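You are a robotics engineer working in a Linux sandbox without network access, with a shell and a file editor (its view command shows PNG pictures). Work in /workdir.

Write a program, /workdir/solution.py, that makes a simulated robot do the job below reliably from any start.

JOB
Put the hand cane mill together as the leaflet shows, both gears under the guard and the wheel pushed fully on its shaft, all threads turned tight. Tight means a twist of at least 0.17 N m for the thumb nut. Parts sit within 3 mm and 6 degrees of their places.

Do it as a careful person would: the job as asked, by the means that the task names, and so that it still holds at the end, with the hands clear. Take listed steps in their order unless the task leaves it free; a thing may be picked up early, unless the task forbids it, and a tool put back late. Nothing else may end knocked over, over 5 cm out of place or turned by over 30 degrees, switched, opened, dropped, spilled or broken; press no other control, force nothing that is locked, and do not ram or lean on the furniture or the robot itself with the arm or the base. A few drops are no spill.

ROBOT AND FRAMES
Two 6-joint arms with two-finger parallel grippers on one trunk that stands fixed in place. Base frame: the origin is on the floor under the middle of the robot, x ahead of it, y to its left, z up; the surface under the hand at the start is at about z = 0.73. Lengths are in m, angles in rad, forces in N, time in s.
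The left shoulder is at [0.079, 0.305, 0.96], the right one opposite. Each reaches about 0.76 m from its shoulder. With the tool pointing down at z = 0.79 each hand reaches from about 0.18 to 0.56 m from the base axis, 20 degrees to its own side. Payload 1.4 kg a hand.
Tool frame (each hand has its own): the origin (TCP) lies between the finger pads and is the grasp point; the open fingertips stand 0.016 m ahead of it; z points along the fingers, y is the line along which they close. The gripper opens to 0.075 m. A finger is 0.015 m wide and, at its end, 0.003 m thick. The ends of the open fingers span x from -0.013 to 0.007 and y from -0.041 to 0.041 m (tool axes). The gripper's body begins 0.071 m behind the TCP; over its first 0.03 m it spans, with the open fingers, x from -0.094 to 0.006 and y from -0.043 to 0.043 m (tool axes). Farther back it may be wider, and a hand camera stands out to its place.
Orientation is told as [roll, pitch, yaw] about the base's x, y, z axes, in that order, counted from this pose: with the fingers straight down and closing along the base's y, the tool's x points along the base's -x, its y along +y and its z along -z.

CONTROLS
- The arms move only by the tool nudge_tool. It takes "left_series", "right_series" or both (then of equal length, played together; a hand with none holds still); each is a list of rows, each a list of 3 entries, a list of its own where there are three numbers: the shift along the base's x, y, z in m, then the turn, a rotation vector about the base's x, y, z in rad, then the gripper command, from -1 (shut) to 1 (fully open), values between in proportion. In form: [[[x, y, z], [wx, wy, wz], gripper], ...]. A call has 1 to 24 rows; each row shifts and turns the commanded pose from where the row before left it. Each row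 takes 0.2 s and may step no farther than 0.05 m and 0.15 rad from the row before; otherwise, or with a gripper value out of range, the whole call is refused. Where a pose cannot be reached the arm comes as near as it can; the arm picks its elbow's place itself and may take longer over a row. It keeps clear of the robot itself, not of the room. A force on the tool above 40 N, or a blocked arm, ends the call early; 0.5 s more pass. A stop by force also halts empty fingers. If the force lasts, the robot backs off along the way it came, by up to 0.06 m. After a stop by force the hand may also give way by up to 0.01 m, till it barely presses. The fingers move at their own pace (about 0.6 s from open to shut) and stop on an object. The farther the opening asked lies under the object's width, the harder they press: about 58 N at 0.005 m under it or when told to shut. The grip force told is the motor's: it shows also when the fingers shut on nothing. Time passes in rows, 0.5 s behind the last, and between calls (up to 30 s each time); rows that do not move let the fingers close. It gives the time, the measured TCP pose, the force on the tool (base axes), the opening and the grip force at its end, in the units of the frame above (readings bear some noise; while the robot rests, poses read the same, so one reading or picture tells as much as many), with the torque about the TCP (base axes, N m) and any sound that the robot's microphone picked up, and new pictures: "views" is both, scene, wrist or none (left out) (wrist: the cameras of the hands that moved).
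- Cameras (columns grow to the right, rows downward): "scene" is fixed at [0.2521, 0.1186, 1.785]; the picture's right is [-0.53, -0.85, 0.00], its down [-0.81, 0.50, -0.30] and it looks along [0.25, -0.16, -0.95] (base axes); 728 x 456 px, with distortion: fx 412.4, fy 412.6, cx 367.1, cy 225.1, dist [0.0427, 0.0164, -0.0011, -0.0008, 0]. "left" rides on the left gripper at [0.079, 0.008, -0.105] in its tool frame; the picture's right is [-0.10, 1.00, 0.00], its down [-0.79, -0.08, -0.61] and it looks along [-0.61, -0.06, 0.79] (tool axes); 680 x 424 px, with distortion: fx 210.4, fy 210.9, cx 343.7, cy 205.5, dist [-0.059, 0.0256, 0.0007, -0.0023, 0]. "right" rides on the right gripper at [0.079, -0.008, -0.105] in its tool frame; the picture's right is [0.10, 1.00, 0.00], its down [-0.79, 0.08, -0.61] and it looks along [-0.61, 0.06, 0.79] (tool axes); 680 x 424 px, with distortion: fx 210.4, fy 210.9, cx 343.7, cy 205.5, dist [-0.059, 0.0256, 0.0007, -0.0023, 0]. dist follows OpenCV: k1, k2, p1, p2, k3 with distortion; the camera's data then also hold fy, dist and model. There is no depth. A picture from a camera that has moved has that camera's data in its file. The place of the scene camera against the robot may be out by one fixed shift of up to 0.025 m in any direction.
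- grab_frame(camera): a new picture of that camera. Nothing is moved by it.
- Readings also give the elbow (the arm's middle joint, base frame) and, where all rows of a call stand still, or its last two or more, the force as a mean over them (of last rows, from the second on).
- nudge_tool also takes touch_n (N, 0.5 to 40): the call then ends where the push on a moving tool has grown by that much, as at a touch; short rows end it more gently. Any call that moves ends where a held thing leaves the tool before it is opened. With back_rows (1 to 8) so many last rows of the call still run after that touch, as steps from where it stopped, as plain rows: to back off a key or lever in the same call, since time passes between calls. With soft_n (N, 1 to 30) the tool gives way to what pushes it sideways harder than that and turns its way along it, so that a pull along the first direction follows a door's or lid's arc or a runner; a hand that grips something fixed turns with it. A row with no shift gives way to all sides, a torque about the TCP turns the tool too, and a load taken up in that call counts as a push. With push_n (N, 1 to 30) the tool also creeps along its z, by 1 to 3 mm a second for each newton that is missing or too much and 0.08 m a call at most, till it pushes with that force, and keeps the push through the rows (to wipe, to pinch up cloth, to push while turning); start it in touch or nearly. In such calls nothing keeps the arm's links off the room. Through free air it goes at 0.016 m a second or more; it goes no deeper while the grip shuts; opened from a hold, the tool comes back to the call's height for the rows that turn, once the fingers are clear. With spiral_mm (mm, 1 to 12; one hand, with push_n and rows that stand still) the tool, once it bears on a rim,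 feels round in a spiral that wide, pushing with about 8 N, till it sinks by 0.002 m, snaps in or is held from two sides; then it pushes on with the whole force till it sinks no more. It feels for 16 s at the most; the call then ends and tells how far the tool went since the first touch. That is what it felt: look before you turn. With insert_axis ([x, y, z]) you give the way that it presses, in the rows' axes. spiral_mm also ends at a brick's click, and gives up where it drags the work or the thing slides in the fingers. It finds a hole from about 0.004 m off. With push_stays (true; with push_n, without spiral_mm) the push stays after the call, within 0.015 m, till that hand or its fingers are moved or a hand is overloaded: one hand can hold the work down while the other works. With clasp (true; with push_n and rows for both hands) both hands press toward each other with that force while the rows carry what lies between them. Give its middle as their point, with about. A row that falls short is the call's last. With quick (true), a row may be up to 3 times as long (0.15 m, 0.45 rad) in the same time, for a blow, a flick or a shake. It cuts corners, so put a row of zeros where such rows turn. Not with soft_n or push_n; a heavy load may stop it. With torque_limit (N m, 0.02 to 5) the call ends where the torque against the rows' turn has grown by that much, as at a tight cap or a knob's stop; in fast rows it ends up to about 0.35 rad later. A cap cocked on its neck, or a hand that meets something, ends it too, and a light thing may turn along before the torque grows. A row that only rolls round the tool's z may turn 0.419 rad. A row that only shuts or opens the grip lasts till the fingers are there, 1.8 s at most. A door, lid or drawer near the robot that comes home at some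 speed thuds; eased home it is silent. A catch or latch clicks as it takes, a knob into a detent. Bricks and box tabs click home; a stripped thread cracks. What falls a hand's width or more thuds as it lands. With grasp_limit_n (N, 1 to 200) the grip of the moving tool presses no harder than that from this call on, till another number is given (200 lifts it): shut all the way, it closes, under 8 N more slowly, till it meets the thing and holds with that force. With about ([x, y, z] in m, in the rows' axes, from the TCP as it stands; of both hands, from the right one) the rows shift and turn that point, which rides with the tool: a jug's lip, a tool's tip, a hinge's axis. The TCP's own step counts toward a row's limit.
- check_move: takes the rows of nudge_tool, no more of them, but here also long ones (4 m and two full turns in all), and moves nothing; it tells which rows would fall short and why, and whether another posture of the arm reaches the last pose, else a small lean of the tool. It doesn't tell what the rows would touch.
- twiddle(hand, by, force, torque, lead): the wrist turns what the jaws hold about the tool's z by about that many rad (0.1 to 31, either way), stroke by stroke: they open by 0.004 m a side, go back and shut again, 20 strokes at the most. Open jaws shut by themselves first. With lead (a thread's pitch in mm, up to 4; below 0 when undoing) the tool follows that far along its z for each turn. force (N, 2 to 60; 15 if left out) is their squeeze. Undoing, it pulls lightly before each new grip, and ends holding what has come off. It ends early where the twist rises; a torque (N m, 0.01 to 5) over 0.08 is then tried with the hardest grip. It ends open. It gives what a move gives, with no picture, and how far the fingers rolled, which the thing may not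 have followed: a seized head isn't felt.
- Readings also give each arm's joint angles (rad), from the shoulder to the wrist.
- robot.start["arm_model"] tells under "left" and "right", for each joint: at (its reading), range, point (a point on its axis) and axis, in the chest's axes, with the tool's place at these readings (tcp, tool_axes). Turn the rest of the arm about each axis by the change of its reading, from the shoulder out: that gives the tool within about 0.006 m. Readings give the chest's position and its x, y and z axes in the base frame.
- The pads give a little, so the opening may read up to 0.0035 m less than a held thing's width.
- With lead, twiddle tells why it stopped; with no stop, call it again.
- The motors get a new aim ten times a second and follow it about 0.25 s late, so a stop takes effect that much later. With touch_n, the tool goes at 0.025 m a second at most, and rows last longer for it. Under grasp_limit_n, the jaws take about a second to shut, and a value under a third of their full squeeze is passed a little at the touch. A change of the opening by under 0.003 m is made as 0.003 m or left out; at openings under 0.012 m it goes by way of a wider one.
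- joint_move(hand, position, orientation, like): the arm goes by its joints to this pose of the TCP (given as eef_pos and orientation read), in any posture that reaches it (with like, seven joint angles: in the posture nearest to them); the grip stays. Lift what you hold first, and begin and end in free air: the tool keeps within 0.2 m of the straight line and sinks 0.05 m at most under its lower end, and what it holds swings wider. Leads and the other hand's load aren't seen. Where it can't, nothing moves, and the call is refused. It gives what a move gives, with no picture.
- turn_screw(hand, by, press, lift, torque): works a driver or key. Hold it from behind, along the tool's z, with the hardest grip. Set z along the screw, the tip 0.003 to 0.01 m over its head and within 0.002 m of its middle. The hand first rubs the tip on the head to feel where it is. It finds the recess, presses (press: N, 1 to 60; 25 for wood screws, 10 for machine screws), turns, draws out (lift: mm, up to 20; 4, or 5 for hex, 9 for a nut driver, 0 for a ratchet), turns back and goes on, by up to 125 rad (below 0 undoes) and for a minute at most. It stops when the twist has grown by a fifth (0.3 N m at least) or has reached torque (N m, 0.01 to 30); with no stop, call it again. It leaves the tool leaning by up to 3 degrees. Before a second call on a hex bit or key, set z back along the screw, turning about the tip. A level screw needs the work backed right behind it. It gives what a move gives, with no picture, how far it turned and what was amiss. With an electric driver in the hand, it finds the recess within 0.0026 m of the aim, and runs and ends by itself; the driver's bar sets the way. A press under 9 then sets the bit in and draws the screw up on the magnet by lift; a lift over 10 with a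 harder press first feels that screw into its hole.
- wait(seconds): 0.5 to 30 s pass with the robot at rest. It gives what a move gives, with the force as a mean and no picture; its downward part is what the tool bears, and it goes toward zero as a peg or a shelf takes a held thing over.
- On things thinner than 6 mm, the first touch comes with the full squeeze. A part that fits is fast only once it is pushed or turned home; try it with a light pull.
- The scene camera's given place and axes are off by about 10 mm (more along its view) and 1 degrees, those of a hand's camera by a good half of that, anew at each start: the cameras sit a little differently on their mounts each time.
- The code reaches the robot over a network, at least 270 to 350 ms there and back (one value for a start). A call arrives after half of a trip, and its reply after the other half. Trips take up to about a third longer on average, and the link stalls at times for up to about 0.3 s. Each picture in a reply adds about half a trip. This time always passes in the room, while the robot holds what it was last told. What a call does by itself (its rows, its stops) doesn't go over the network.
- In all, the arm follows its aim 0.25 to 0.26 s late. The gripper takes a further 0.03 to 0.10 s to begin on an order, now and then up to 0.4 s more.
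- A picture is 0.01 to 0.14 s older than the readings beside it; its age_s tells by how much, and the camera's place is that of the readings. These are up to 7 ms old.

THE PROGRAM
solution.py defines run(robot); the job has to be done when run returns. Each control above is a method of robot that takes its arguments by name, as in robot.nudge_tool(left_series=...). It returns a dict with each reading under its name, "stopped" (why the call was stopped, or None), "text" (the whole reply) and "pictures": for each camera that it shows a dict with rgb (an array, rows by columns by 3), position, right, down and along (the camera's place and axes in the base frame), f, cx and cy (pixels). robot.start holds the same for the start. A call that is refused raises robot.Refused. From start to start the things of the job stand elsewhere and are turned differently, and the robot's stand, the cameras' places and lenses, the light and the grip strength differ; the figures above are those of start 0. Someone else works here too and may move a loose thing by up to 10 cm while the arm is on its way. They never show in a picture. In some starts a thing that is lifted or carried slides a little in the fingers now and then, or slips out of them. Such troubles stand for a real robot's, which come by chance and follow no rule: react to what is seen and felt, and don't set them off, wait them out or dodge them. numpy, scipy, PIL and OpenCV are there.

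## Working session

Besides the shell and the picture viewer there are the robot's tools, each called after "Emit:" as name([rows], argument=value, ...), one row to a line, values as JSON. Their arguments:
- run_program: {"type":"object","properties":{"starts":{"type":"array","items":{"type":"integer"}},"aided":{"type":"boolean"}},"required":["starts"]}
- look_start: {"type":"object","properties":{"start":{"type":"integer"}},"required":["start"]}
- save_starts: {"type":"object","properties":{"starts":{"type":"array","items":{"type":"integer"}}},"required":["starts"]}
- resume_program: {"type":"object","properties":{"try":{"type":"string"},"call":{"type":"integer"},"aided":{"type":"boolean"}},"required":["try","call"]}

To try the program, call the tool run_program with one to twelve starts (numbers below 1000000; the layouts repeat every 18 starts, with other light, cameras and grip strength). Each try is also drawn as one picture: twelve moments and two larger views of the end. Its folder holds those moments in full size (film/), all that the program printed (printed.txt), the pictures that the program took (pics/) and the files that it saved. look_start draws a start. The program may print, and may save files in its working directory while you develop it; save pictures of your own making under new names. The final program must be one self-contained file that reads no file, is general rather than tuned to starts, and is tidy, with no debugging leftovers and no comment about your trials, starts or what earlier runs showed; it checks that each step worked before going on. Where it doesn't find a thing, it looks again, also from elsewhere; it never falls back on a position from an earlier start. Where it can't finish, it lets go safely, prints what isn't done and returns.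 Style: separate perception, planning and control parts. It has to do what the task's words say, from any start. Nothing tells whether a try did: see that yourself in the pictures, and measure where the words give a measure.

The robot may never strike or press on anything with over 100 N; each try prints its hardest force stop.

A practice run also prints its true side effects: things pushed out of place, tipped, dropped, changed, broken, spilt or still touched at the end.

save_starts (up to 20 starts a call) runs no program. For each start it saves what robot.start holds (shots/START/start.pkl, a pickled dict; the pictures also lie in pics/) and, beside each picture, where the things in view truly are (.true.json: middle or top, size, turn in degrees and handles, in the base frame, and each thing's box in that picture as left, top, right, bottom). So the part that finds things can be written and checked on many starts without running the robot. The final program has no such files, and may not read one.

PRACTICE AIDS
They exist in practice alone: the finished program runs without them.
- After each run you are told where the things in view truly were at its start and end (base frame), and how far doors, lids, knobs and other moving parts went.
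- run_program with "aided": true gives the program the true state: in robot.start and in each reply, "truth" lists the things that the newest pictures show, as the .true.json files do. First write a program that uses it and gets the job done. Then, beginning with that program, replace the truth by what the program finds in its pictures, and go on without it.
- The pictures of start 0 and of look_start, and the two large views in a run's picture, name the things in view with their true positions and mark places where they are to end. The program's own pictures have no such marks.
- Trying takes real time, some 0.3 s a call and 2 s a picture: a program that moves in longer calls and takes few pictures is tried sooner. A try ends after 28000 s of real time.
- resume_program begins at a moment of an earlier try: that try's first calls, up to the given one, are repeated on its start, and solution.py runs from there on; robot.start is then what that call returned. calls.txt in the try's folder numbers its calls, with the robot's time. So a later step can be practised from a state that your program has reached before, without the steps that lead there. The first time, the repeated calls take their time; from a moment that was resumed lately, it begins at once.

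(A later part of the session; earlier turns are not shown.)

```bash
cd /workdir && cat src/i_skills.py
```

```text
# ======================================================================================
# Control: looking
# ======================================================================================
class Looker:
    """Moves the hands' cameras about to learn where things are."""

    def __init__(self, robot):
        self.robot, self.world = robot, World(robot.start)
        self.arms = [Arm(robot, self.world, side) for side in SIDES]
        self.shot, self.album = None, []

    def use(self, arm):
        """Gets the other arm out of the way, unless it holds something. If need be, this one makes room first."""
        for other in self.arms:
            if other is not arm and not other.load:
                try:
                    other.park()
                except Trouble:
                    for each in sorted(self.arms, key=lambda each: each is other):
                        if not each.load:
                            each.park()

    def look(self, name, shifts=None, data=None):
        """Takes in a picture, and marks as lost the loose things that it should show but does not."""
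        data = data or self.robot.grab_frame(camera=name)['pictures'][name]
        world, picture = self.world, Picture(data)
        if name == 'scene':
            world.find_layout(name, picture)
        fits = world.look(name, picture, shifts)
        self.shot = Shot(name, picture, world.cameras[name].pose)
        self.album = self.album[-5:] + [(name, data, self.shot.camera)]
        if sum(map(credible, fits.values())) >= 2:
            for body, found in fits.items():
                if body.parent is not world.frame and not body.held and body not in world.trays:
                    body.lost = found.count >= (120 if body is world.frame else 30) and found.score < 0.25
        return fits

    def inspect(self, point, standoff, used=(), shifts=None, arms=None):
        """Looks at a point with a free hand's camera, from a direction unlike those used; gives the fits and the direction."""
        free = [arm for arm in self.arms if not arm.load]
        space = free_space(self.world, free[0].tool if len(free) == 1 else None)
        for arm, T in itertools.islice(viewpoints(arms or free, space, point, standoff, used), 4):
            try:
                self.use(arm)
                if arm.grip < 0.9 and free_space(self.world).hand_gap(arm.tool.pose[None], FULL_OPENING)[0] > 5 * MM:
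                    arm.open(FULL_OPENING)
                arm.travel(T)
            except Trouble:
                continue
            if arm.grip < 0.9:
                arm.open(FULL_OPENING)
            return self.look(arm.side, shifts), unit(point - apply(T, EYE))
        raise Trouble('no camera gets a view of the place')

    def survey(self):
        """Finds the frame, the trays and the parts, and with that how the arms and the cameras are off."""
        world = self.world
        for name in ('scene',) + SIDES:
            self.look(name, data=self.robot.start['pictures'][name])
        if any(body.lost for body in [world.frame] + world.trays):
            self.use(None)
            self.look('scene')
        if any(body.lost for body in world.trays):
            raise Trouble('the trays are not in sight')
        for arm, tray in zip(self.arms[::-1], world.trays[::-1]):
            between = (tray.pose[:3, 3] + world.frame.pose[:3, 3]) / 2
            for point, standoff in ((tray.pose[:3, 3], 0.26), (tray.pose[:3, 3], 0.17), (between, 0.24)):
                self.inspect(point, standoff, arms=[arm])
        self._turn_frame_right()

    def _turn_frame_right(self):
        """The frame's two sides look much alike; keeps the way round that the last pictures bear out better."""
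        world, frame = self.world, self.world.frame
        poses, scores = (frame.pose, frame.pose @ pose(R=HALF_TURNS['z'])), np.zeros(2)
        for name, data, camera in self.album:
            view = world.view(name, Picture(data))._replace(camera=camera)
            fits = [fit([view], [(FRAME.shape, SAME)], T, scatter(2, 0.5), [frame]) for T in poses]
            scores += [found.score * found.count ** 0.5 for found in fits]
        if scores[1] > scores[0]:
            frame.reset(None, poses[1], scatter((2, 2, 0.3), (0.05, 0.05, 0.7)))

    def locate_frame(self):
        frame, used = self.world.frame, []
        self.use(None)
        self.look('scene')
        for standoff in (0.26, 0.2, 0.2):
            if frame.lost:
                raise Trouble('the frame is not to be found')
            used.append(self.inspect(middle_of(frame), standoff, used)[1])
        self.album = self.album[-4:]
        self._turn_frame_right()

    def _hunches(self, body):
        """Yields places where a lost part may be: by the last pictures, by the fixed camera, and then anywhere."""
        world, last = self.world, np.r_[middle_of(body)[:2], TABLE + 0.02]
        if self.shot.name in SIDES:
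            fits = world.search(body, self.shot, last, 0.33)
            yield from (apply(found.pose, body.kind.shape.middle) for found in fits[:2] if credible(found))
        yield last
        self.use(None)
        self.look('scene')
        shot = self.shot
        for radius in (0.16, 0.8):
            yield from (apply(found.pose, body.kind.shape.middle) for found in world.search(body, shot, last, radius)[:3])
        yield from sorted(ground((0.27, 0.75), (-0.52, 0.6), 0.15) + 0.02 * Z, key=lambda point: norm(point - last))

    def locate(self, body):
        """Finds a lost part, and confirms it from close by."""
        world, kind, seen = self.world, body.kind, []
        sure = CREDIBLE + (0.11 if kind.paint in COLOURS else 0.14)
        for point in self._hunches(body):
            if any(norm(point - other) < 0.04 for other in seen):
                continue
            seen.append(point)
            try:
                ray = self.inspect(point, min(0.06 + 1.6 * kind.shape.radius, 0.19))[1]
                for found in filter(credible, world.search(body, self.shot, point, 0.12)[:1]):
                    world.adopt(body, found)
                    self.inspect(middle_of(body), 0.06 + 0.6 * kind.shape.radius, [ray])
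                    body.lost = True
                    for closer in world.search(body, self.shot, middle_of(body), 0.025)[:1]:
                        if closer.score > sure and closer.count >= 40:
                            return world.adopt(body, closer)
            except Trouble:
                body.lost = True
        raise Trouble(f'the {kind.name} is not to be found')

    def read_shaft(self):
        """Finds how the long roller's hexagon end is turned."""
        world, shaft, used, contrast = self.world, self.world.shaft, [], 0
        for _ in range(3):
            used.append(self.inspect(apply(shaft.pose, 85 * MM * X), 0.07, used)[1])
            contrast = contrast + crease_contrast(world.view(self.shot.name, self.shot.picture), shaft)
            if len(used) > 1 and contrast.max() > 4 * np.median(contrast):
                break
        spin = pose(R=turns(X, wrap(contrast.argmax() * 2 * DEG, 60 * DEG)))
        shaft.reset(world.frame, shaft.local @ spin, scatter(0.3, (1, 0.1, 0.1)))

    def spot(self, arm, body):
        """Looks at a body that the hand is about to take, and makes sure that it still is where it was."""
        before = body.pose
        found = self.look(arm.side, {body: nudges(body)}).get(body, NO_FIT)
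        if found.count >= 30 and not credible(found):
            body.lost = True
        if body.lost or apart(body.kind, before[None], body.pose)[0] > 8 * MM:
            raise Trouble(f'the {body.kind.name} is not where it was')

    def watch(self, arm):
        """Looks at the thing in the hand, which may have slid or slipped out."""
        body = arm.load
        if arm.emptied:
            raise Trouble(f'the {body.kind.name} has slipped out')
        if body.lost:
            return
        body.loosen(scatter(0.08, 0.1))
        found = self.look(arm.side, {body: slips(body)}).get(body, NO_FIT)
        if found.count >= 20 and not credible(found):
            wider = [scatter((s, 3, s), (6, a, 6), body.local[:3, :3]) for s in (6, 12) for a in (15, 35)]
            found = self.world.measure(arm.side, self.shot.picture, body, wider)
        if found.count >= 20 and found.score < 0.3:
            body.lost = True
            raise Trouble(f'the {body.kind.name} is not in the hand as it was')


# ======================================================================================
# Control: picking, placing, pushing and turning
# ======================================================================================
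class Worker(Looker):
    """The hands' skills. Each checks its result and raises Trouble if it has not worked."""

    def close_on(self, body, leg):
        """Brings the hand to a grasp, looking as it comes nearer, and closes the fingers."""
        arm = leg.arm
        openings = [min(ajar(leg.width) + more * MM, FULL_OPENING) for more in (14, 7, 0)]
        opening, out = way_out(arm.chain, free_space(self.world, arm.tool), body.pose @ leg.grasp, openings)
        arm.open(opening)
        arm.travel(shifted(body.pose @ leg.grasp, out))
        self.spot(arm, body)
        arm.settle(shifted(body.pose @ leg.grasp, out), unit(out), 2 * MM)
        outside = arm.tool.pose
        try:
            for share in (0.45, 0.0):
                arm.glide([shifted(body.pose @ leg.grasp, share * out + 2 * MM * unit(out))])
                if norm(arm.lag()) > 5.5 * MM:
                    raise Trouble(f'the fingers met something on their way to the {body.kind.name}')
                arm.learn(0.5)
                self.spot(arm, body)
            arm.settle(body.pose @ leg.grasp, unit(out), 0.9 * MM, PAD, tries=3)
            arm.open(0)
            if arm.tool.opening < 0.8 * MM or abs(arm.tool.opening - leg.width + 0.7 * MM) > 3.2 * MM and not leg.slanted:
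                arm.open(opening)
                raise Trouble(f'the fingers did not close well on the {body.kind.name}')
        except Trouble:
            arm.glide([outside])
            raise

    def withdraw(self, arm, back=Z):
        """Opens the fingers and draws the hand out into the free air."""
        T = arm.tool.pose
        openings = [min(ajar(arm.tool.opening) + more * MM, FULL_OPENING) for more in (7, 0)]
        opening, out = way_out(arm.chain, free_space(self.world, arm.tool), T, openings, back)
        arm.open(opening)
        if arm.miss(T) > 2 * MM:
            arm.learn(1.0)
            arm.glide([T])
        arm.glide([shifted(T, out)])

    def carry_frame(self, legs):
        """Carries the frame, which is too heavy for one hand, along the legs' way."""
        frame, holding = self.world.frame, []
        self.use(None)
        try:
            for leg in legs:
                self.close_on(frame, leg)
                holding.append(leg.arm)
            grasps = [inv(frame.pose) @ arm.tool.pose for arm in self.arms]
            try:
                self._lift_along(grasps, legs[0].goal.way @ inv(legs[0].goal.way[0]) @ frame.pose)
            finally:
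                self._lower(grasps)
        finally:
            for arm in holding:
                arm.tool.load, arm.trim, arm.grip = 0.0, np.zeros(6), grip_for(ajar(arm.tool.opening))
            if holding:
                play({arm: [arm.aim] for arm in holding})
            for arm in holding[::-1]:
                self.withdraw(arm)
                self.look(arm.side, {frame: nudges(frame)})

    def _lift_along(self, grasps, way):
        for arm in self.arms:
            arm.tool.load = FRAME.mass / 2
        for stretch in [way[:1]] * 3 + np.array_split(way[1:], 3):
            glide_together(self.arms, grasps, shifted(stretch, 0.012 * Z))
            for arm in self.arms:
                arm.learn(0.5)

    def _lower(self, grasps):
        def standing():
            T = blend(*[arm.tool.pose @ inv(grasp) for arm, grasp in zip(self.arms, grasps)], 0.5)
            return flat_pose(*T[:2, 3], TABLE, heading(T))

        self.world.frame.reset(None, standing(), scatter((4, 4, 0.3), (0.05, 0.05, 2)))
        way = self.world.frame.pose[None]
        glide_together(self.arms, grasps, way, 0.004)
        for arm in self.arms:
            arm.tool.load, arm.trim = 0.0, np.zeros(6)
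        glide_together(self.arms, grasps, way, 0.004)

    def pick(self, body, leg, lift):
        """Takes hold of a part and brings it out along lift, a way that ends where it lies."""
        arm, shifts, support = leg.arm, (lift[::-1] - lift[-1])[1:, :3, 3], body.parent
        self.use(arm)
        self.close_on(body, leg)
        self.world.grasp(body, arm.tool, leg.grasp)
        body.lost, arm.dropped, arm.held_width = leg.slanted, False, 2 * MM if leg.slanted else arm.tool.opening
        T = arm.tool.pose
        arm.glide([shifted(T, shifts[0])], pace=0.005)
        if norm(arm.lag()) > 11 * MM:
            self.let_go(arm, support)
            raise Trouble(f'the {body.kind.name} is stuck')
        arm.learn(0.7)
        arm.glide(shifted(T, shifts[1:]))
        self.watch(arm)

    def let_go(self, arm, parent=None, back=Z):
        self.world.release(arm.load, parent)
        arm.relax()
        self.withdraw(arm, back)

    def set_down(self, arm, way):
        """Stands the held thing on the table. If it is not known how it sits in the hand, feels for the table from higher up."""
        body = arm.load
        height = (body.kind.shape.radius if body.lost else 0) + 6 * MM
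        arm.travel(shifted(way[0], (height - 6 * MM) * Z) @ inv(body.local))
        self.watch(arm)
        corners = apply(way[-1] @ inv(body.local), hand_points(arm.tool.opening, False))
        if corners[:, 2].min() < TABLE and not body.lost:
            raise Trouble(f'the {body.kind.name} has slid in the fingers')
        start = shifted(way[-1], height * Z) @ inv(body.local)
        arm.glide([start])
        arm.settle(start, Z, 1.2 * MM)
        arm.advance(start, -Z, 2 * height + 2 * MM, 3.5 * MM, 2.2 * MM)
        self.let_go(arm)
        body.loosen(scatter(1.5, 2))
        if not credible(self.look(arm.side, {body: [scatter(3, 4)] + nudges(body)}).get(body, NO_FIT)):
            body.lost = True

    def insert(self, arm, seat, goal):
        """Puts the held part into its seat, or as near to it as the fingers fit, and lets go."""
        body, frame, lead = arm.load, self.world.frame, np.array(seat.lead) * MM

        def tool_at(offset):
            return frame.pose @ shifted(goal.rest, offset) @ inv(body.local)

        arm.travel(tool_at(lead[0]))
        self.watch(arm)
        if frame.lost:
            raise Trouble('the frame is not where it was')
        arm.settle(tool_at(lead[0]), Z, 1.2 * MM)
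        trail, back = [arm.tool.pose], frame.pose[:3, :3] @ unit(lead[-1]) if seat.depth else Z
        try:
            for corner in lead[1:]:
                self.watch(arm)
                arm.glide([tool_at(corner)], pace=0.008)
                arm.settle(tool_at(corner), Z, 1.0 * MM, tries=2)
                trail.append(arm.tool.pose)
            if seat.depth:
                self._enter(arm, seat, goal, tool_at)
            else:
                arm.glide([tool_at(goal.release)], pace=0.008)
            self.watch(arm)
        except Trouble:
            arm.glide([shifted(arm.tool.pose, (trail[-1] - arm.tool.pose)[:3, 3] @ back * back)] + trail[::-1])
            raise
        self.let_go(arm, frame, back)
        drop = (goal.rest - body.local)[2, 3] * goal.release.any()
        body.reset(frame, shifted(body.local, drop * Z), scatter(0.6, 1))
        frame.loosen(scatter((0.3, 0.3, 0), (0, 0, 0.1)))

    def _enter(self, arm, seat, goal, tool_at):
        """Gets the held part into the mouth of its seat and down it, trying beside the aim where it stands on the rim.

        After some misses, a jam or a slip, the other hand's camera helps from the side.
        """
        body, frame, out = arm.load, self.world.frame, unit(np.array(seat.lead[-1], float))
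        back, across = frame.pose[:3, :3] @ out, aligning(Z, out)[:, :2]
        heights = body.kind.shape.vertices @ (out @ goal.rest[:3, :3])
        nose = body.kind.shape.vertices[heights < heights.min() + 0.1 * MM].mean(0)
        grid = np.array(list(itertools.product(np.arange(-3.4, 3.5, 0.2), repeat=2))) * MM
        hover, used, jams = (seat.depth + 2.5) * MM * out, [], 0
        for attempt in range(15):
            body.unsure |= attempt in (2, 7)
            if body.unsure or attempt == 0:
                chance = np.exp(-0.5 * (norm(grid) / ((0.8 + attempt / 15) * MM)) ** 2)
            aside = across @ grid[chance.argmax()]
            for _ in range(4 if attempt % 3 == 0 or body.unsure else 2):
                arm.settle(tool_at(hover + aside), back, 0.5 * MM, apply(body.local, nose))
                self.watch(arm)
                if body.unsure:
                    self._glance(body, (nose + body.kind.shape.middle) / 2, used)
                if arm.miss(tool_at(hover + aside), apply(body.local, nose)) < 0.7 * MM:
                    break
            start = tool_at(hover + aside)
            if arm.advance(start, -back, 9 * MM, 4.5 * MM, 3.5 * MM) < 6 * MM:
                tried = (apply(inv(frame.pose) @ body.pose, nose) - apply(goal.rest, nose)) @ across
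                chance *= 1 - 0.9 * np.exp(-0.5 * (norm(grid - tried) / (0.55 * MM)) ** 2)
            elif self._slide_home(arm, shifted(start, -9 * MM * back), back, (seat.depth - seat.proud - 6.5) * MM, goal.release):
                return
            else:
                body.unsure, jams = True, jams + 1
            arm.glide([shifted(start, 2 * MM * back)], pace=0.005)
            if jams > 2:
                break
        raise Trouble(f'the {body.kind.name} does not go into its seat')

    def _glance(self, body, point, used):
        """Adds a look with the free hand's camera, from a new side, to the holding hand's last look at its part."""
        own, point = self.shot, apply(body.pose, point)
        try:
            used.append(self.inspect(point, 0.09, used[-2:] + [unit(point - own.camera[:3, 3])])[1])
            self.world.triangulate(body, [own, self.shot])
        except Trouble as trouble:
            print(f'No look from the side: {trouble}.')
        body.unsure = False
        self.use(None)

    @staticmethod
    def _slide_home(arm, start, back, depth, release):
        """Goes down a seat to where the part is let go, or else till it touches. Tells whether it got there."""
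        distance, gone = depth - norm(release), 0.0
        if distance > 4 * MM:
            gone = arm.advance(start, -back, distance - 2 * MM, 7 * MM, 4 * MM)
        if gone > distance - 9 * MM:
            rest = max(distance - gone, 0) + (0.1 if release.any() else 7) * MM
            gone += arm.advance(shifted(start, -gone * back), -back, rest, 3.5 * MM, 2.5 * MM)
        return gone > distance - 4 * MM

    def push(self, body, distance, point, direction, across, opening):
        """Pushes a part in the frame along with the fingertips, watching it go. All is told in the frame's axes."""
        world, frame, R = self.world, self.world.frame, self.world.frame.pose[:3, :3]
        target, run_up = shifted(body.local, distance * direction), distance + 6 * MM
        arm, T = pushing_pose(self.arms, free_space(world, skip=[body]), body.kind.shape, frame.pose @ target,
                              apply(frame.pose, point + distance * direction), R @ direction, R @ across, opening, run_up)
        if arm is None:
            raise Trouble(f'no hand can push the {body.kind.name}')
        self.use(arm)
        arm.open(opening)
        start = shifted(inv(frame.pose) @ T, -run_up * direction)
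        out = way_out(arm.chain, free_space(world, arm.tool), frame.pose @ start, [opening])[1]
        arm.travel(shifted(frame.pose @ start, out))
        for share in (0.4, 0.0):
            self.look(arm.side)
            arm.glide([shifted(frame.pose @ start, share * out)])
        arm.settle(frame.pose @ start, unit(out), 0.7 * MM)
        start, gone = arm.tool.pose, 5 * MM
        for _ in range(14):
            left = (apply(target, body.kind.shape.middle) - apply(body.local, body.kind.shape.middle)) @ direction
            if left < 0.5 * MM or arm.lag() @ R @ direction > 6 * MM:
                break
            step = min(0.6 * left + 0.4 * MM, 10 * MM)
            gone += step
            arm.glide([shifted(start, gone * R @ direction)], pace=0.005)
            body.reset(frame, shifted(body.local, step * direction), scatter(1.5, 1.5))
            self.look(arm.side, {body: [scatter(4, 4)]})
        arm.trim = np.zeros(6)
        T = shifted(arm.tool.pose, -5 * MM * R @ direction)
        arm.glide([T, shifted(T, way_out(arm.chain, free_space(world, arm.tool), T, [opening])[1])])

    def tighten(self, body, seat):
        """Screws a nut that stands on its stud down, setting the hand anew for each spell of turning.

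        It is tight once the twist has twice risen to the torque with the nut down.
        """
        frame, stops = self.world.frame, 0

        def knob():
            return np.r_[seat.pose[:2, 3], body.local[2, 3] + 21 * MM]

        for _ in range(16):
            arm, T = twisting_pose(self.arms, apply(frame.pose, knob()))
            above = inv(frame.pose) @ shifted(T, 24 * MM * Z)
            self.use(arm)
            arm.open(0.038)
            arm.travel(frame.pose @ above)
            if not credible(self.look(arm.side, {body: [scatter((0.1, 0.1, 2), 0.1)]}).get(body, NO_FIT)):
                body.lost = True
                raise Trouble('the thumb nut is not on its stud')
            height = body.local[2, 3] - seat.pose[2, 3]
            if height > 1.8 * MM:
                stops = 0
            elif stops >= 2:
                return
            T = frame.pose @ pose(knob() + PAD, above[:3, :3])
            arm.glide([T])
            arm.settle(T, Z, 0.8 * MM)
            reply = arm.call('twiddle', hand=arm.side, by=7.0, lead=THREAD_PITCH, torque=NUT_TORQUE)
            arm.restart()
            stops += 'twist' in (reply['stopped'] or '')
            height = max(height - abs(reply.get('fingers rolled', 0)) / (2 * np.pi) * THREAD_PITCH * MM, 0)
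            body.reset(frame, shifted(seat.pose, height * Z), scatter((0.1, 0.1, 0.6), 0.1))
            arm.open(0.038)
            arm.glide([shifted(arm.tool.pose, 28 * MM * Z)])
        raise Trouble('the thumb nut does not turn tight')
```

```bash
cd /workdir && sed -n 292,338p src/g_planner.py; cat src/h_arm.py; cat src/b_models.py
```

```text
        left = np.flatnonzero(shut_in)
        for distance in (0.032, 0.02, 0.01):
            left = left[space.hand_gap(shifted(ends[left], distance * directions[left]), openings[left], False) > 0.5 * MM]
        shut_in[left] = False
    return np.where(shut_in, -1, gap)


def way_back(way):
    return unit(way[-2, :3, 3] - way[-1, :3, 3])


def blindness(space, shape, T, grasps):
    """The share of a thing at T that other things hide from the hand's camera, for each grasp."""
    eyes = apply(T @ grasps, [EYE])[:, 0]
    return np.mean([first_hits([(solid, shifted(P, -point)) for solid, P in space.solids], unit(eyes - point))[0]
                    < norm(eyes - point) for point in apply(T, some_of(shape.marks[:, :3], 6))], axis=0)


# A goal is a way of a thing to where it is let go. If it is a seat, rest is where the thing belongs in the frame and
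# mouth is its pose as it meets the seat.
Goal = namedtuple('Goal', 'way cost rest release mouth lean', defaults=[0.0, None, None, None, np.pi])
Leg = namedtuple('Leg', 'arm grasp width goal slanted', defaults=[False])


def seat_goals(seat, frame, rests):
    lead = np.array(seat.lead) * MM
    return [Goal(frame @ polyline(shifted(rest, release), lead - release), 0.5 * k, rest, release,
                 frame @ shifted(rest, (seat.depth + 4) * MM * unit(lead[-1])), seat.lean * DEG)
            for rest in rests for k, release in enumerate(np.array(seat.release) * MM)]


def table_goals(kind, spots):
    """Ways to set a thing down; those on which it would stand tall and tippy cost more."""
    goals = []
    for bed in kind.beds:
        corners = apply(bed, kind.shape.vertices)
        feet = corners[corners[:, 2] < 0.3 * MM, :2]
        tippy = ramp(corners[:, 2].max() / (np.ptp(feet, axis=0).min() + MM), 2, 6)
        goals += [Goal(line(shifted(T, spot), 0.035 * Z), 0.7 * tippy)
                  for spot in spots for T in resting_turns(kind, [bed], 30 * DEG)]
    return goals


def hanging_goals(kind, T, spots):
    """Ways to put a thing down just as it hangs in the hand."""
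    poses = pose(R=turns(Z, np.arange(0, 360, 30) * DEG) @ T[:3, :3])
    lowest = apply(poses[0], kind.shape.vertices)[:, 2].min()


# ======================================================================================
# Control: moving the arms
# ======================================================================================
class Trouble(Exception):
    """A step did not go as planned."""


def grip_for(opening):
    return float(np.clip(2 * opening / FULL_OPENING - 1, -1, 1))


def play(aims, **options):
    """Plays joint aims, one a row, for one arm or both; raises Trouble if the robot stops short."""
    first = next(iter(aims))
    for i in range(0, len(aims[first]), 24):
        series = {}
        for arm, rows in aims.items():
            poses = arm.chain.tool(np.array([arm.aim] + list(rows[i:i + 24])))
            series[arm.side + '_series'] = [[(B[:3, 3] - A[:3, 3]).tolist(), rotvec(B[:3, :3] @ A[:3, :3].T).tolist(),
                                             arm.grip] for A, B in zip(poses, poses[1:])]
            arm.aim = rows[i:i + 24][-1]
        reply = first.call('nudge_tool', **series, **options)
        if reply['stopped'] or 'now the measured' in reply['text'] or 'out of reach' in reply['text']:
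            for arm in aims:
                if 'left the tool' in (reply['stopped'] or ''):
                    arm.dropped, arm.tool.load = True, 0.0
                arm.restart()
            raise Trouble(f'a move ended early ({reply["stopped"] or "out of reach"})')


class Arm:
    """Drives one soft arm to true poses. Its aim leads them by what it gives under its load and by a learnt trim."""
    STIFFNESS = np.array([450, 450, 450, 14, 14, 14.0])
    MOST_TRIM = np.array([2, 2.5, 3.5, 4, 4, 4]) * DEG

    def __init__(self, robot, world, side):
        self.robot, self.world, self.side = robot, world, side
        self.tool = world.tools[side]
        self.chain = self.tool.chain
        self.reply, self.grip, self.held_width, self.dropped = robot.start, 1.0, 0.0, False
        self.restart()

    @property
    def load(self):
        return self.world.load_of(self.tool)

    @property
    def force(self):
        return norm(self.reply[self.side + '_ft_force'])

    @property
    def emptied(self):
        """Whether the load has slipped out of the fingers."""
        return bool(self.load) and (self.dropped or self.tool.opening < self.held_width / 2)

    def restart(self):
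        """Goes on from where the arm is, after the robot itself has moved or stopped it."""
        self.trim = np.zeros(6)
        self.aim = self.aim_for(self.tool.posture)

    def call(self, control, **arguments):
        try:
            self.reply = getattr(self.robot, control)(**arguments)
        except self.robot.Refused as refusal:
            self.restart()
            raise Trouble(f'the robot refused: {refusal}')
        self.world.follow(self.reply)
        return self.reply

    def aim_for(self, posture):
        self.goal = q = self.tool.reading_for(posture)
        sag = (self.chain.gravity(q, self.tool.load) - self.chain.gravity(q, 0)) / self.STIFFNESS if self.tool.load else 0
        return q - sag + self.trim

    def timing(self, path, pace):
        """When, in rows of at most pace metres, each posture of a path is reached."""
        poses = self.chain.tool(path)
        turn = norm((poses[1:, :3, :3] - poses[:-1, :3, :3]).reshape(-1, 9)) / 2 ** 0.5
        length = np.maximum(norm(np.diff(poses[:, :3, 3], axis=0)) / pace, turn / min(0.13, 8 * pace))
        return np.r_[0, np.cumsum(length + 1e-9)]

    @staticmethod
    def rows(path, time):
        """The path, cut into rows that begin and end gently."""
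        share = np.ones(int(time[-1]) + (3 if time[-1] > 1.5 else 1))
        share[[0, -1]] = 0.35
        return list(np.array([np.interp(np.cumsum(share) / share.sum() * time[-1], time, q) for q in path.T]).T)

    def move(self, stretches, pace, **options):
        """Moves through stretches of true postures, slowing down between them."""
        aims = [self.aim]
        for stretch in stretches:
            path = aims[-1:] + [self.aim_for(q) for q in stretch]
            path = np.vstack(path[:1] + [posture_line(a, b, 0.02)[1:] for a, b in zip(path, path[1:])])
            aims += self.rows(path, self.timing(path, pace))
        play({self: aims[1:] + aims[-1:]}, **options)

    def postures(self, poses):
        postures = self.chain.solve(np.array(poses))
        least = np.minimum(self.chain.room(self.tool.posture) - 2 * DEG, 1 * DEG)
        if (self.chain.room(postures) < least).any() or abs(np.diff(postures, axis=0)).max(initial=0) > 0.7:
            raise Trouble(f'the {self.side} arm cannot reach there')
        return postures

    def glide(self, poses, pace=0.012, **options):
        """Moves the tool along straight lines through the poses."""
        path = []
        for A, B in zip([self.tool.pose] + list(poses), poses):
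            step = step_between(A, B)
            count = int(max(norm(step[:3]) / 0.015, norm(step[3:]) / 0.08)) + 1
            path += [blend(A, B, k / count) for k in range(1, count + 1)]
        self.move([self.postures(path)], pace, **options)

    def travel(self, T):
        """Goes to a tool pose by a way that is clear of everything known."""
        goal, body = self.chain.solve(T), self.load
        load = apply(body.local, body.kind.shape.skin(8)) if body else np.zeros((0, 3))
        path = self.chain.room(goal).min() > 0 and find_path(
            self.chain, free_space(self.world, self.tool), self.tool.posture, goal, self.tool.opening, load)
        if not path:
            raise Trouble(f'the {self.side} arm finds no free way')
        self.trim = np.zeros(6)
        self.move([[q] for q in path[1:]], 0.03)
        if norm(self.lag()) > 12 * MM and self.force < 12:
            self.restart()
            self.move([[goal]], 0.03)
        self.check_lag()

    def park(self):
        if norm(self.tool.posture - self.tool.home) > 0.15:
            self.travel(self.chain.tool(self.tool.home))

    def lag(self):
        """The shift by which the tool has fallen short of its last goal."""
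        goal, now = self.chain.tool(np.array([self.goal, self.tool.q]))
        return goal[:3, 3] - now[:3, 3]

    def check_lag(self):
        """After a move through free air the arm has to be near its goal."""
        if norm(self.lag()) > 22 * MM or norm(step_between(*self.chain.tool(np.array([self.goal, self.tool.q])))[3:]) > 6 * DEG:
            self.restart()
            raise Trouble(f'the {self.side} arm has not got where it was sent')

    def learn(self, gain):
        """Trims the aim by a share of what the last move, made through free air, has fallen short."""
        self.check_lag()
        self.trim = np.clip(self.trim + gain * (self.goal - self.tool.q), -self.MOST_TRIM, self.MOST_TRIM)
        self.goal = self.goal + gain * (self.tool.q - self.goal)

    def miss(self, T, point=(0, 0, 0)):
        """How far a point of the tool is from where it would be at T, with a little added for the turn."""
        return norm(apply(T, point) - apply(self.tool.pose, point)) + 0.03 * norm(step_between(T, self.tool.pose)[3:])

    def settle(self, T, back, tolerance, point=(0, 0, 0), tries=4):
        """Comes to a pose in free air. Each try ends with the same short approach, so friction acts alike in each."""
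        for k in range(tries):
            if self.miss(T, point) < tolerance:
                break
            self.move([[q] for q in self.postures([shifted(T, d * MM * back) for d in (5, 3, 1, 0)])], 0.008)
            self.learn(0.9 if self.miss(T, point) > 2 * MM else 0.6)

    def advance(self, start, direction, distance, step, firmness):
        """Goes along a line from start, in steps, till it is held back by firmness; gives how far it got."""
        for gone in np.linspace(0, distance, int(np.ceil(distance / step)) + 1)[1:]:
            self.glide([shifted(start, gone * direction)], pace=0.005)
            if self.lag() @ direction > firmness or self.force > 24:
                break
        return (self.tool.pose - start)[:3, 3] @ direction

    def relax(self):
        """Stops pressing on whatever the tool touches."""
        self.move([[self.tool.posture]], 0.01)

    def open(self, width):
        """Moves the fingers to an opening; at 0 they close on whatever is between them."""
        self.grip = grip_for(width)
        play({self: [self.aim]})


def glide_together(arms, grasps, way, pace=0.01):
    """Moves a thing that both hands hold, at the grasps, through a way of close poses."""
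    paths = [np.array([arm.aim] + [arm.aim_for(q) for q in arm.postures(way @ grasp)]) for arm, grasp in zip(arms, grasps)]
    time = np.r_[0, np.cumsum(np.max([np.diff(arm.timing(path, pace)) for arm, path in zip(arms, paths)], axis=0))]
    play({arm: arm.rows(path, time) for arm, path in zip(arms, paths)})


# ======================================================================================
# Models of the kit, of the robot and of the job (millimetres)
# ======================================================================================
NONE, BLUE, BRASS, RED, YELLOW, BLACK, STEEL, WOOD, WHITE = range(9)
TRAY_FLOOR = 6 * MM
FRAME_BASE = 15.9 * MM
HALF_TURNS = {name: turns(axis, np.pi) for name, axis in zip('xyz', (X, Y, Z))}


def frame_shape():
    """The rollers lie along x, the wheel goes at +x, the guard at -x and the chute at -y."""
    base = np.vstack([box(-100 + i, 100 - i, -85 + i, 85 - i, 4.7 + j, 15.9 - j)
                      for i, j in ((0, 2), (0.15, 1.23), (0.59, 0.59), (1.23, 0.15), (2, 0))])
    side = [block(45.2, 61.1, 15.5, 33.1, 15.9, 137.2, 1.4, 4.4), block(45.2, 61.1, -33.1, -15.5, 15.9, 137.2, 1.4, 4.4),
            box(45.2, 61.1, -15.5, 15.5, 15.9, 42.1), box(-30.1, 30.1, 51.7, 55.8, 15.9, 21.9)]
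    side += [np.array([[x, k * y, z] for x in (49.1, 57.2) for y, z in ((33.1, 15.9), (60, 15.9), (33.1, 85.2))])
             for k in (1, -1)]
    rest = [box(-12.1, 12.1, -83.2, -59, 15.9, 34), block(-83.7, -64, -27.4, 27.4, 15.9, 29.4, 1.9, 6),
            box(-94.4, -90.9, -31, 31, 15.9, 26)]
    studs = [lathe([(3, 137.2), (3, 159)], at=(k * 53.1, k * 24, 0), sides=16) for k in (1, -1)]
    return Shape(painted(BLUE, [base] + side + [turned(v, np.pi) for v in side] + rest) + painted(STEEL, studs),
                 [box(-5.3, 5.3, -76.4, -65.8, 15.9, 34)])


def bearing_shape(height, grooves):
    h = height / 2
    solids = [box(-8.44, 8.44, -14.85, 14.85, -h, h), box(8.44, 11.28, -19.87, 19.87, -h, h),
              box(-11.28, -8.44, -19.87, 19.87, -h, h)]
    groove = lathe([(7.57, -11.28), (7.57, 11.28)], axis=0, at=(0, 0, h), arc=(np.pi, 2 * np.pi))
    return Shape(painted(BRASS, solids), [groove, turned(groove, np.pi, X)][:grooves])


def roller_shape(long):
    steel = [lathe([(22.7, -40), (22.7, 40)], axis=0, sides=32), lathe([(6.95, -68.5), (6.95, -40)], axis=0),
             lathe([(6.95, 40), (6.95, 68)], axis=0)]
    if long:
        steel.append(lathe([(7, 68), (7, 92), (5, 95)], axis=0, sides=6))
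    return Shape(painted(STEEL, steel) + [(lathe([(24.5, -77.7), (24.5, -68.5)], axis=0, sides=32), BLACK)])


def plate_shape():
    return Shape(painted(BLUE, [box(-63.1, 63.1, -33, 33, 0, 7.8), box(-23.3, 23.3, -5.45, 5.45, 7.8, 22.2)]),
                 [lathe([(3.7, 0), (3.7, 7.8)], at=(k * 53.1, k * 24, 0), sides=16) for k in (1, -1)])


def nut_shape():
    return Shape(painted(RED, [lathe([(7.9, 0), (7.9, 11)]), lathe([(12.35, 11), (12.35, 26.3)])]),
                 [lathe([(3.1, 0), (3.1, 26.3)], sides=16)])


def guard_shape():
    walls = [box(-11, -8, -31, 31, 0, 129), box(-8, 11, -31, -28, 0, 129), box(-8, 11, 28, 31, 0, 129),
             box(-8, 11, -28, 28, 126, 129)]
    return Shape(painted(YELLOW, walls) + [(lathe([(5.8, 129), (5.8, 143.6)], at=(-2.4, 0, 0)), BLACK)])


def chute_shape():
    return Shape(painted(STEEL, [box(-5, 5, -5, 5, 0, 60.5), box(-17.6, 17.6, -22, 40, 60.5, 62.7),
                                 box(-17.6, -15.6, -22, 40, 62.7, 78), box(15.6, 17.6, -22, 40, 62.7, 78)]))


def wheel_shape():
    a = np.arange(16) * np.pi / 8
    section = np.c_[56.2 + 5.85 * np.cos(a), 0 * a, 5.85 + 5.85 * np.sin(a)]
    rim = [turned(np.vstack([section, turned(section, 10 * DEG)]), i * 10 * DEG) for i in range(36)]
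    spokes = [turned(lathe([(4, 10.5), (4, 56.2)], axis=0, at=(0, 0, 5.85), sides=16), i * 60 * DEG) for i in range(6)]
    handle = lathe([(7.7, 10.3), (9, 51.7), (6, 58.1)], at=(52.1, 0, 0))
    return Shape(painted(RED, rim + spokes + [lathe([(12.5, 0), (12.5, 24)])]) + [(handle, WOOD)],
                 [lathe([(7.1, 0), (7.1, 24)], sides=6)])


def tray_shape(roller_x, stands):
    wood, cuts = [], []
    for x in (roller_x - 53.1, roller_x + 53.1):
        wood += [box(x - 4.8, x + 4.8, -49, -21, 6, 29), box(x - 4.8, x + 4.8, -49, -43, 29, 37.7),
                 box(x - 4.8, x + 4.8, -27, -21, 29, 37.7)]
    if stands:
        wood += [box(85.5, 110.5, -52.7, -27.7, 6, 21.7), box(66.8, 82.5, 68.6, 123.4, 6, 17.8),
                 box(54, 56.7, 64.2, 127.8, 6, 15.8)]
        cuts = [box(92.5, 103.5, -45.7, -34.7, 6, 21.7)]
    return Shape(painted(WHITE, basin(150, 165.1, 11.2, 4, 6, 13.1)) + painted(WOOD, wood), cuts, step=2.5)


Grip = namedtuple('Grip', 'centre axis width cost')


def grips(xs, ys, zs, axis, width, cost=0.0):
    """Places where the fingers can close along axis, on a grid of centres."""
    return [Grip(np.array(c, float) * MM, axis, width * MM, cost) for c in itertools.product(xs, ys, zs)]


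def round_grips(centres, spin, width, cost=0.0):
    """Places where the fingers can close on a round body from any side."""
    across = X if spin[0] == 0 else Y
    return [Grip(np.array(c, float) * MM, turns(spin, a) @ across, width * MM, cost)
            for c in centres for a in np.arange(0, 180, 15) * DEG]


class Kind:
    """What is known of one kind of thing: its shape, mass, grips, symmetries and the sides it can lie on."""

    def __init__(self, name, shape, mass=0.0, grips=(), twins=(), spin=None, beds=(), odd_beds=()):
        self.name, self.shape, self.mass, self.grips, self.spin = name, shape, mass, grips, spin
        self.twins = pose(R=np.array([np.eye(3)] + [HALF_TURNS[axis] for axis in twins]))
        if spin is not None:
            self.twins = pose(R=turns(spin, np.arange(24) * 15 * DEG))
        self.beds = [self._lying_on(down) for down in beds]
        self.every_bed = self.beds + [self._lying_on(down) for down in odd_beds]
        self.paint = shape.paints[0]

    def _lying_on(self, down):
        """The pose on the plane z = 0, with the middle over the origin, on the face that looks most nearly down."""
        faces = ConvexHull(self.shape.vertices).equations
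        face = faces[np.argmax(faces[:, :3] @ np.asarray(down, float))]
        R = aligning(face[:3], -Z)
        return pose(np.r_[-(R @ self.shape.middle)[:2], -face[3]], R)


def bearing_kind(name, height, grooves, twins, beds):
    levels = np.linspace(5 - height / 2, height / 2 - 5, 3 if height < 30 else 5)
    places = (grips([0], [0], levels, X, 22.6) + grips([0], [-9, 9], levels, X, 22.6, 0.3)
              + grips([0], [0], levels, Y, 39.7, 1.5) + grips([0], [-11, 11], [0], Z, height, 1.0))
    return Kind(name, bearing_shape(height, grooves), height * 0.005, places, twins, beds=beds)


def roller_kind(name, long):
    places = round_grips([(0, 0, 0), (-7, 0, 0)], X, 45) + round_grips([(7, 0, 0), (-14, 0, 0)], X, 45, 0.5)
    return Kind(name, roller_shape(long), 0.5, places, spin=X, odd_beds=[(0.02, 0, -1)])


FRAME = Kind('frame', frame_shape(), 2.2, odd_beds=[-Z], grips=(
    grips([-53.1, 53.1], [-24.3, 24.3], [112], X, 16) + grips([-53.1, 53.1], [-24.3, 24.3], [112], Y, 17.6)))
HALF = bearing_kind('half bearing', 23.6, 1, 'z', [-Z, Z, X, Y])
DOUBLE = bearing_kind('double bearing', 45.7, 2, 'xyz', [-Z, X, Y])
SHORT = roller_kind('short roller', False)
LONG = roller_kind('long roller', True)
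PAN = Kind('juice pan', Shape(painted(STEEL, basin(42.2, 49.5, 8, 1.3, 2.5, 19.4, 3.3))), 0.1, twins='z', beds=[-Z, Z],
           grips=grips([-41.3, 41.3], [-32, -16, 0, 16, 32], [12, 15], X, 2) + grips([0], [-48.6, 48.6], [12, 15], Y, 2))
PLATE = Kind('top plate', plate_shape(), 0.6, twins='z', beds=[-Z], odd_beds=[(0, 0.46, 0.89)], grips=(
    grips([-8, 0, 8], [0], [18.5, 20, 21.5], Y, 10.9) + grips([-20, 0, 20], [0], [6], Y, 66, 1.0)))
NUT = Kind('thumb nut', nut_shape(), 0.01, spin=Z, beds=[-Z, Z], odd_beds=[(1, 0, -0.4)], grips=(
    round_grips([(0, 0, 18)], Z, 24.7) + grips([0], [0], [13], Z, 26.3, 1.0)))
GUARD = Kind('gear guard', guard_shape(), 0.1, beds=[-Z, -X, X, Y, -Y], grips=(
    round_grips([(-2.4, 0, 137.5), (-2.4, 0, 140)], Z, 11.6) + grips([0], [0], [70, 100, 120], Y, 62, 0.3)
    + grips([0], [-26, 26], [70, 100, 122], X, 22, 0.6)))
CHUTE = Kind('feed chute', chute_shape(), 0.05, beds=[(0, 1, -0.58), (0, -1, -0.28), (1, 0, -0.21), (-1, 0, -0.21)],
             odd_beds=[Z, X, -X], grips=(
    grips([0], [-12, 0, 12, 26], [69], X, 35.2) + grips([0], [0], [32, 44], X, 10, 0.7)
    + grips([0], [0], [32, 44], Y, 10, 0.7) + grips([-14, 14], [-12, 9, 30], [69.2], Z, 17.5, 0.7)
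    + grips([-12, 12], [9], [66], Y, 62, 1.2)))
WHEEL = Kind('hand wheel', wheel_shape(), 0.25, beds=[-Z], odd_beds=[(-0.4, 0, 0.9)], grips=(
    round_grips([(0, 0, 18), (0, 0, 20.5)], Z, 25) + round_grips([(52.1, 0, 45)], Z, 17.6, 2.5)))
LEFT_TRAY = Kind('left tray', tray_shape(-40.2, True), odd_beds=[-Z])
RIGHT_TRAY = Kind('right tray', tray_shape(-15, False), odd_beds=[-Z])

# The trays' compartments: where the parts are looked for first.
KIT = {LEFT_TRAY: [(HALF, mm_pose(100, -113.5, 17.9)), (DOUBLE, mm_pose(35, -113.5, 28.9)),
                   (HALF, mm_pose(-30, -113.5, 17.9, HALF_TURNS['x'])), (NUT, mm_pose(-95, -113.5, 6)),
                   (SHORT, mm_pose(-40.2, -35, 36.3)), (PAN, mm_pose(-65, 80, 6)), (GUARD, mm_pose(71, 96, 6)),
                   (CHUTE, mm_pose(98, -40.2, 6))],
       RIGHT_TRAY: [(HALF, mm_pose(-100, -113.5, 17.9)), (DOUBLE, mm_pose(-35, -113.5, 28.9)),
                    (HALF, mm_pose(30, -113.5, 17.9, HALF_TURNS['x'])), (NUT, mm_pose(94.5, -113.5, 6)),
                    (LONG, mm_pose(-15, -35, 36.3, turns(X, 22 * DEG))),
                    (PLATE, mm_pose(84, 80, 6, turns(Z, 90 * DEG))), (WHEEL, mm_pose(-58, 85, 6, turns(Z, 150 * DEG)))]}

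# The hand, in the tool's frame. A finger is given by its sections: z, front x, back x, inner y, outer y.
FINGER_SECTIONS = [(8.6, 9.2, -1.9, -1.2, 1.3), (-16.1, 8.6, -24.8, -0.6, 6.0), (-39.1, 8.9, -43.5, 0, 16.0),
                   (-52.4, 8.6, -66.4, 0, 21.3), (-58.1, 9.1, -88.5, 0, 22.5), (-64.8, 9.1, -88.5, 0, 22.5)]
PAD = np.array([0, 0, 6]) * MM
FINGERTIP = np.array([2, 0, 15]) * MM
EYE = np.array([79, 0, -105]) * MM
FULL_OPENING = 0.075


def finger_shape(side, sections):
    rings = [box(back, front, side * inner, side * outer, z, z)[::2] for z, front, back, inner, outer in sections]
    return Shape(painted(BLACK, [np.vstack(pair) for pair in zip(rings, rings[1:])]))


FINGERS = [finger_shape(side, FINGER_SECTIONS) for side in (1, -1)]
FINGER_BLADES = [finger_shape(side, FINGER_SECTIONS[:4]) for side in (1, -1)]
FINGER_HULLS = [finger_shape(side, [(15, 7, -3, 0, 3), (8.6, 9.2, -10.4, 0, 3.3)]
                             + [(z, front, max(1.16 * z - 20.4, -88.5), 0, outer) for z, front, _, _, outer in FINGER_SECTIONS[1:]])
                for side in (1, -1)]
PALM = Shape(painted(BLACK, [box(-93, 6, -43, 43, -90, -71), box(-90, 9, -30, 30, -71, -59),
                             box(-92, -72, -20, 20, -112, -90), lathe([(29, -90), (29, -195)], at=(-44, 0, 0), sides=16)]))
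CAMERA_STALK = Shape(painted(BLACK, [box(-16, 80, -12, 12, -138, -120), box(66, 106, -26, 26, -138, -96)]))
ARM_LINKS = [Shape(painted(WHITE, [lathe([(50, -45), (50, 310)], sides=8)])),
             Shape(painted(WHITE, [lathe([(62, -45), (62, 60), (42, 250)], sides=8)])),
             Shape(painted(BLACK, [lathe([(37, -42), (37, 42)], axis=1, sides=8), box(-90, -20, -33, 33, 0, 108)]))]
TRUNK = Shape(painted(BLACK, [box(0, 178, -560, 560, 790, 912)]
                      + [lathe([(85, 912), (85, 990)], at=(60, y, 0), sides=8) for y in (-305, 305)]))
MAST = Shape(painted(BLACK, [box(-60, 70, -60, 60, 912, 1400)]))


def hand_solids(tool, opening, fingers=FINGERS):
    return [(shape, tool @ pose(Y * side * opening / 2)) for shape, side in zip(fingers, (1, -1))] + [(PALM, tool)]


# The leaflet: each part's seat in the frame. A part comes in by way of lead, meets the seat's mouth depth before it is
# home, and is let go at one of the offsets in release (the first is best), as the fingers do not fit everywhere.
# The hand may lean by lean degrees at most. A nut stands proud of its seat until it is screwed down.
Seat = namedtuple('Seat', 'kind pose lead depth release lean proud', defaults=[[(0, 0, 0)], 180, 0])
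UP_SIDE_DOWN = HALF_TURNS['x']
ON_SHAFT = mm_pose(68, 0, 0, np.c_[Y, Z, X]) @ pose(R=turns(Z, np.arange(6) * 60 * DEG))
THREAD_PITCH, NUT_TORQUE = 1.0, 0.28
SLIDES = [(0, 0, 0), (0, 0, 6), (0, 0, 12), (0, 0, 18)]
LEAFLET = [Seat(PAN, mm_pose(0, 0, 15.9), [(0, 105, 24), (0, 92, 12), (0, 45, 11)], 0, [(0, 22, 8), (0, 34, 8)]),
           Seat(HALF, mm_pose(53.1, 0, 53.9), [(0, 0, 112)], 95.1, SLIDES),
           Seat(HALF, mm_pose(-53.1, 0, 53.9), [(0, 0, 112)], 95.1, SLIDES),
           Seat(SHORT, mm_pose(0, 0, 65.5), [(0, 0, 105)], 22, [(0, 0, 0), (0, 0, 4), (0, 0, 8)]),
           Seat(DOUBLE, mm_pose(53.1, 0, 88.8), [(0, 0, 88)], 71.2, SLIDES[:2]),
           Seat(DOUBLE, mm_pose(-53.1, 0, 88.8), [(0, 0, 88)], 71.2, SLIDES[:2]),
           Seat(LONG, mm_pose(0, 0, 111.5), [(0, 0, 60)], 22),
           Seat(HALF, mm_pose(53.1, 0, 123.7, UP_SIDE_DOWN), [(0, 0, 42)], 25.3, [(0, 0, 12), (0, 0, 15)]),
           Seat(HALF, mm_pose(-53.1, 0, 123.7, UP_SIDE_DOWN), [(0, 0, 42)], 25.3, [(0, 0, 12), (0, 0, 15)]),
           Seat(PLATE, mm_pose(0, 0, 137.2), [(0, 0, 38)], 21.8),
           Seat(NUT, mm_pose(53.1, 24, 145), [(0, 0, 30)], 14, lean=2, proud=6),
           Seat(NUT, mm_pose(-53.1, -24, 145), [(0, 0, 30)], 14, lean=2, proud=6),
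           Seat(CHUTE, mm_pose(0, -71.1, 15.9), [(0, -22, 32), (0, 0, 24)], 18.1),
           Seat(GUARD, mm_pose(-77.8, 0, 15.9), [(-34, 0, 22), (0, 0, 19)], 13.5),
           Seat(WHEEL, mm_pose(68, 0, 111.5, turns(Y, 90 * DEG)), [(42, 0, 0)], 27)]
```

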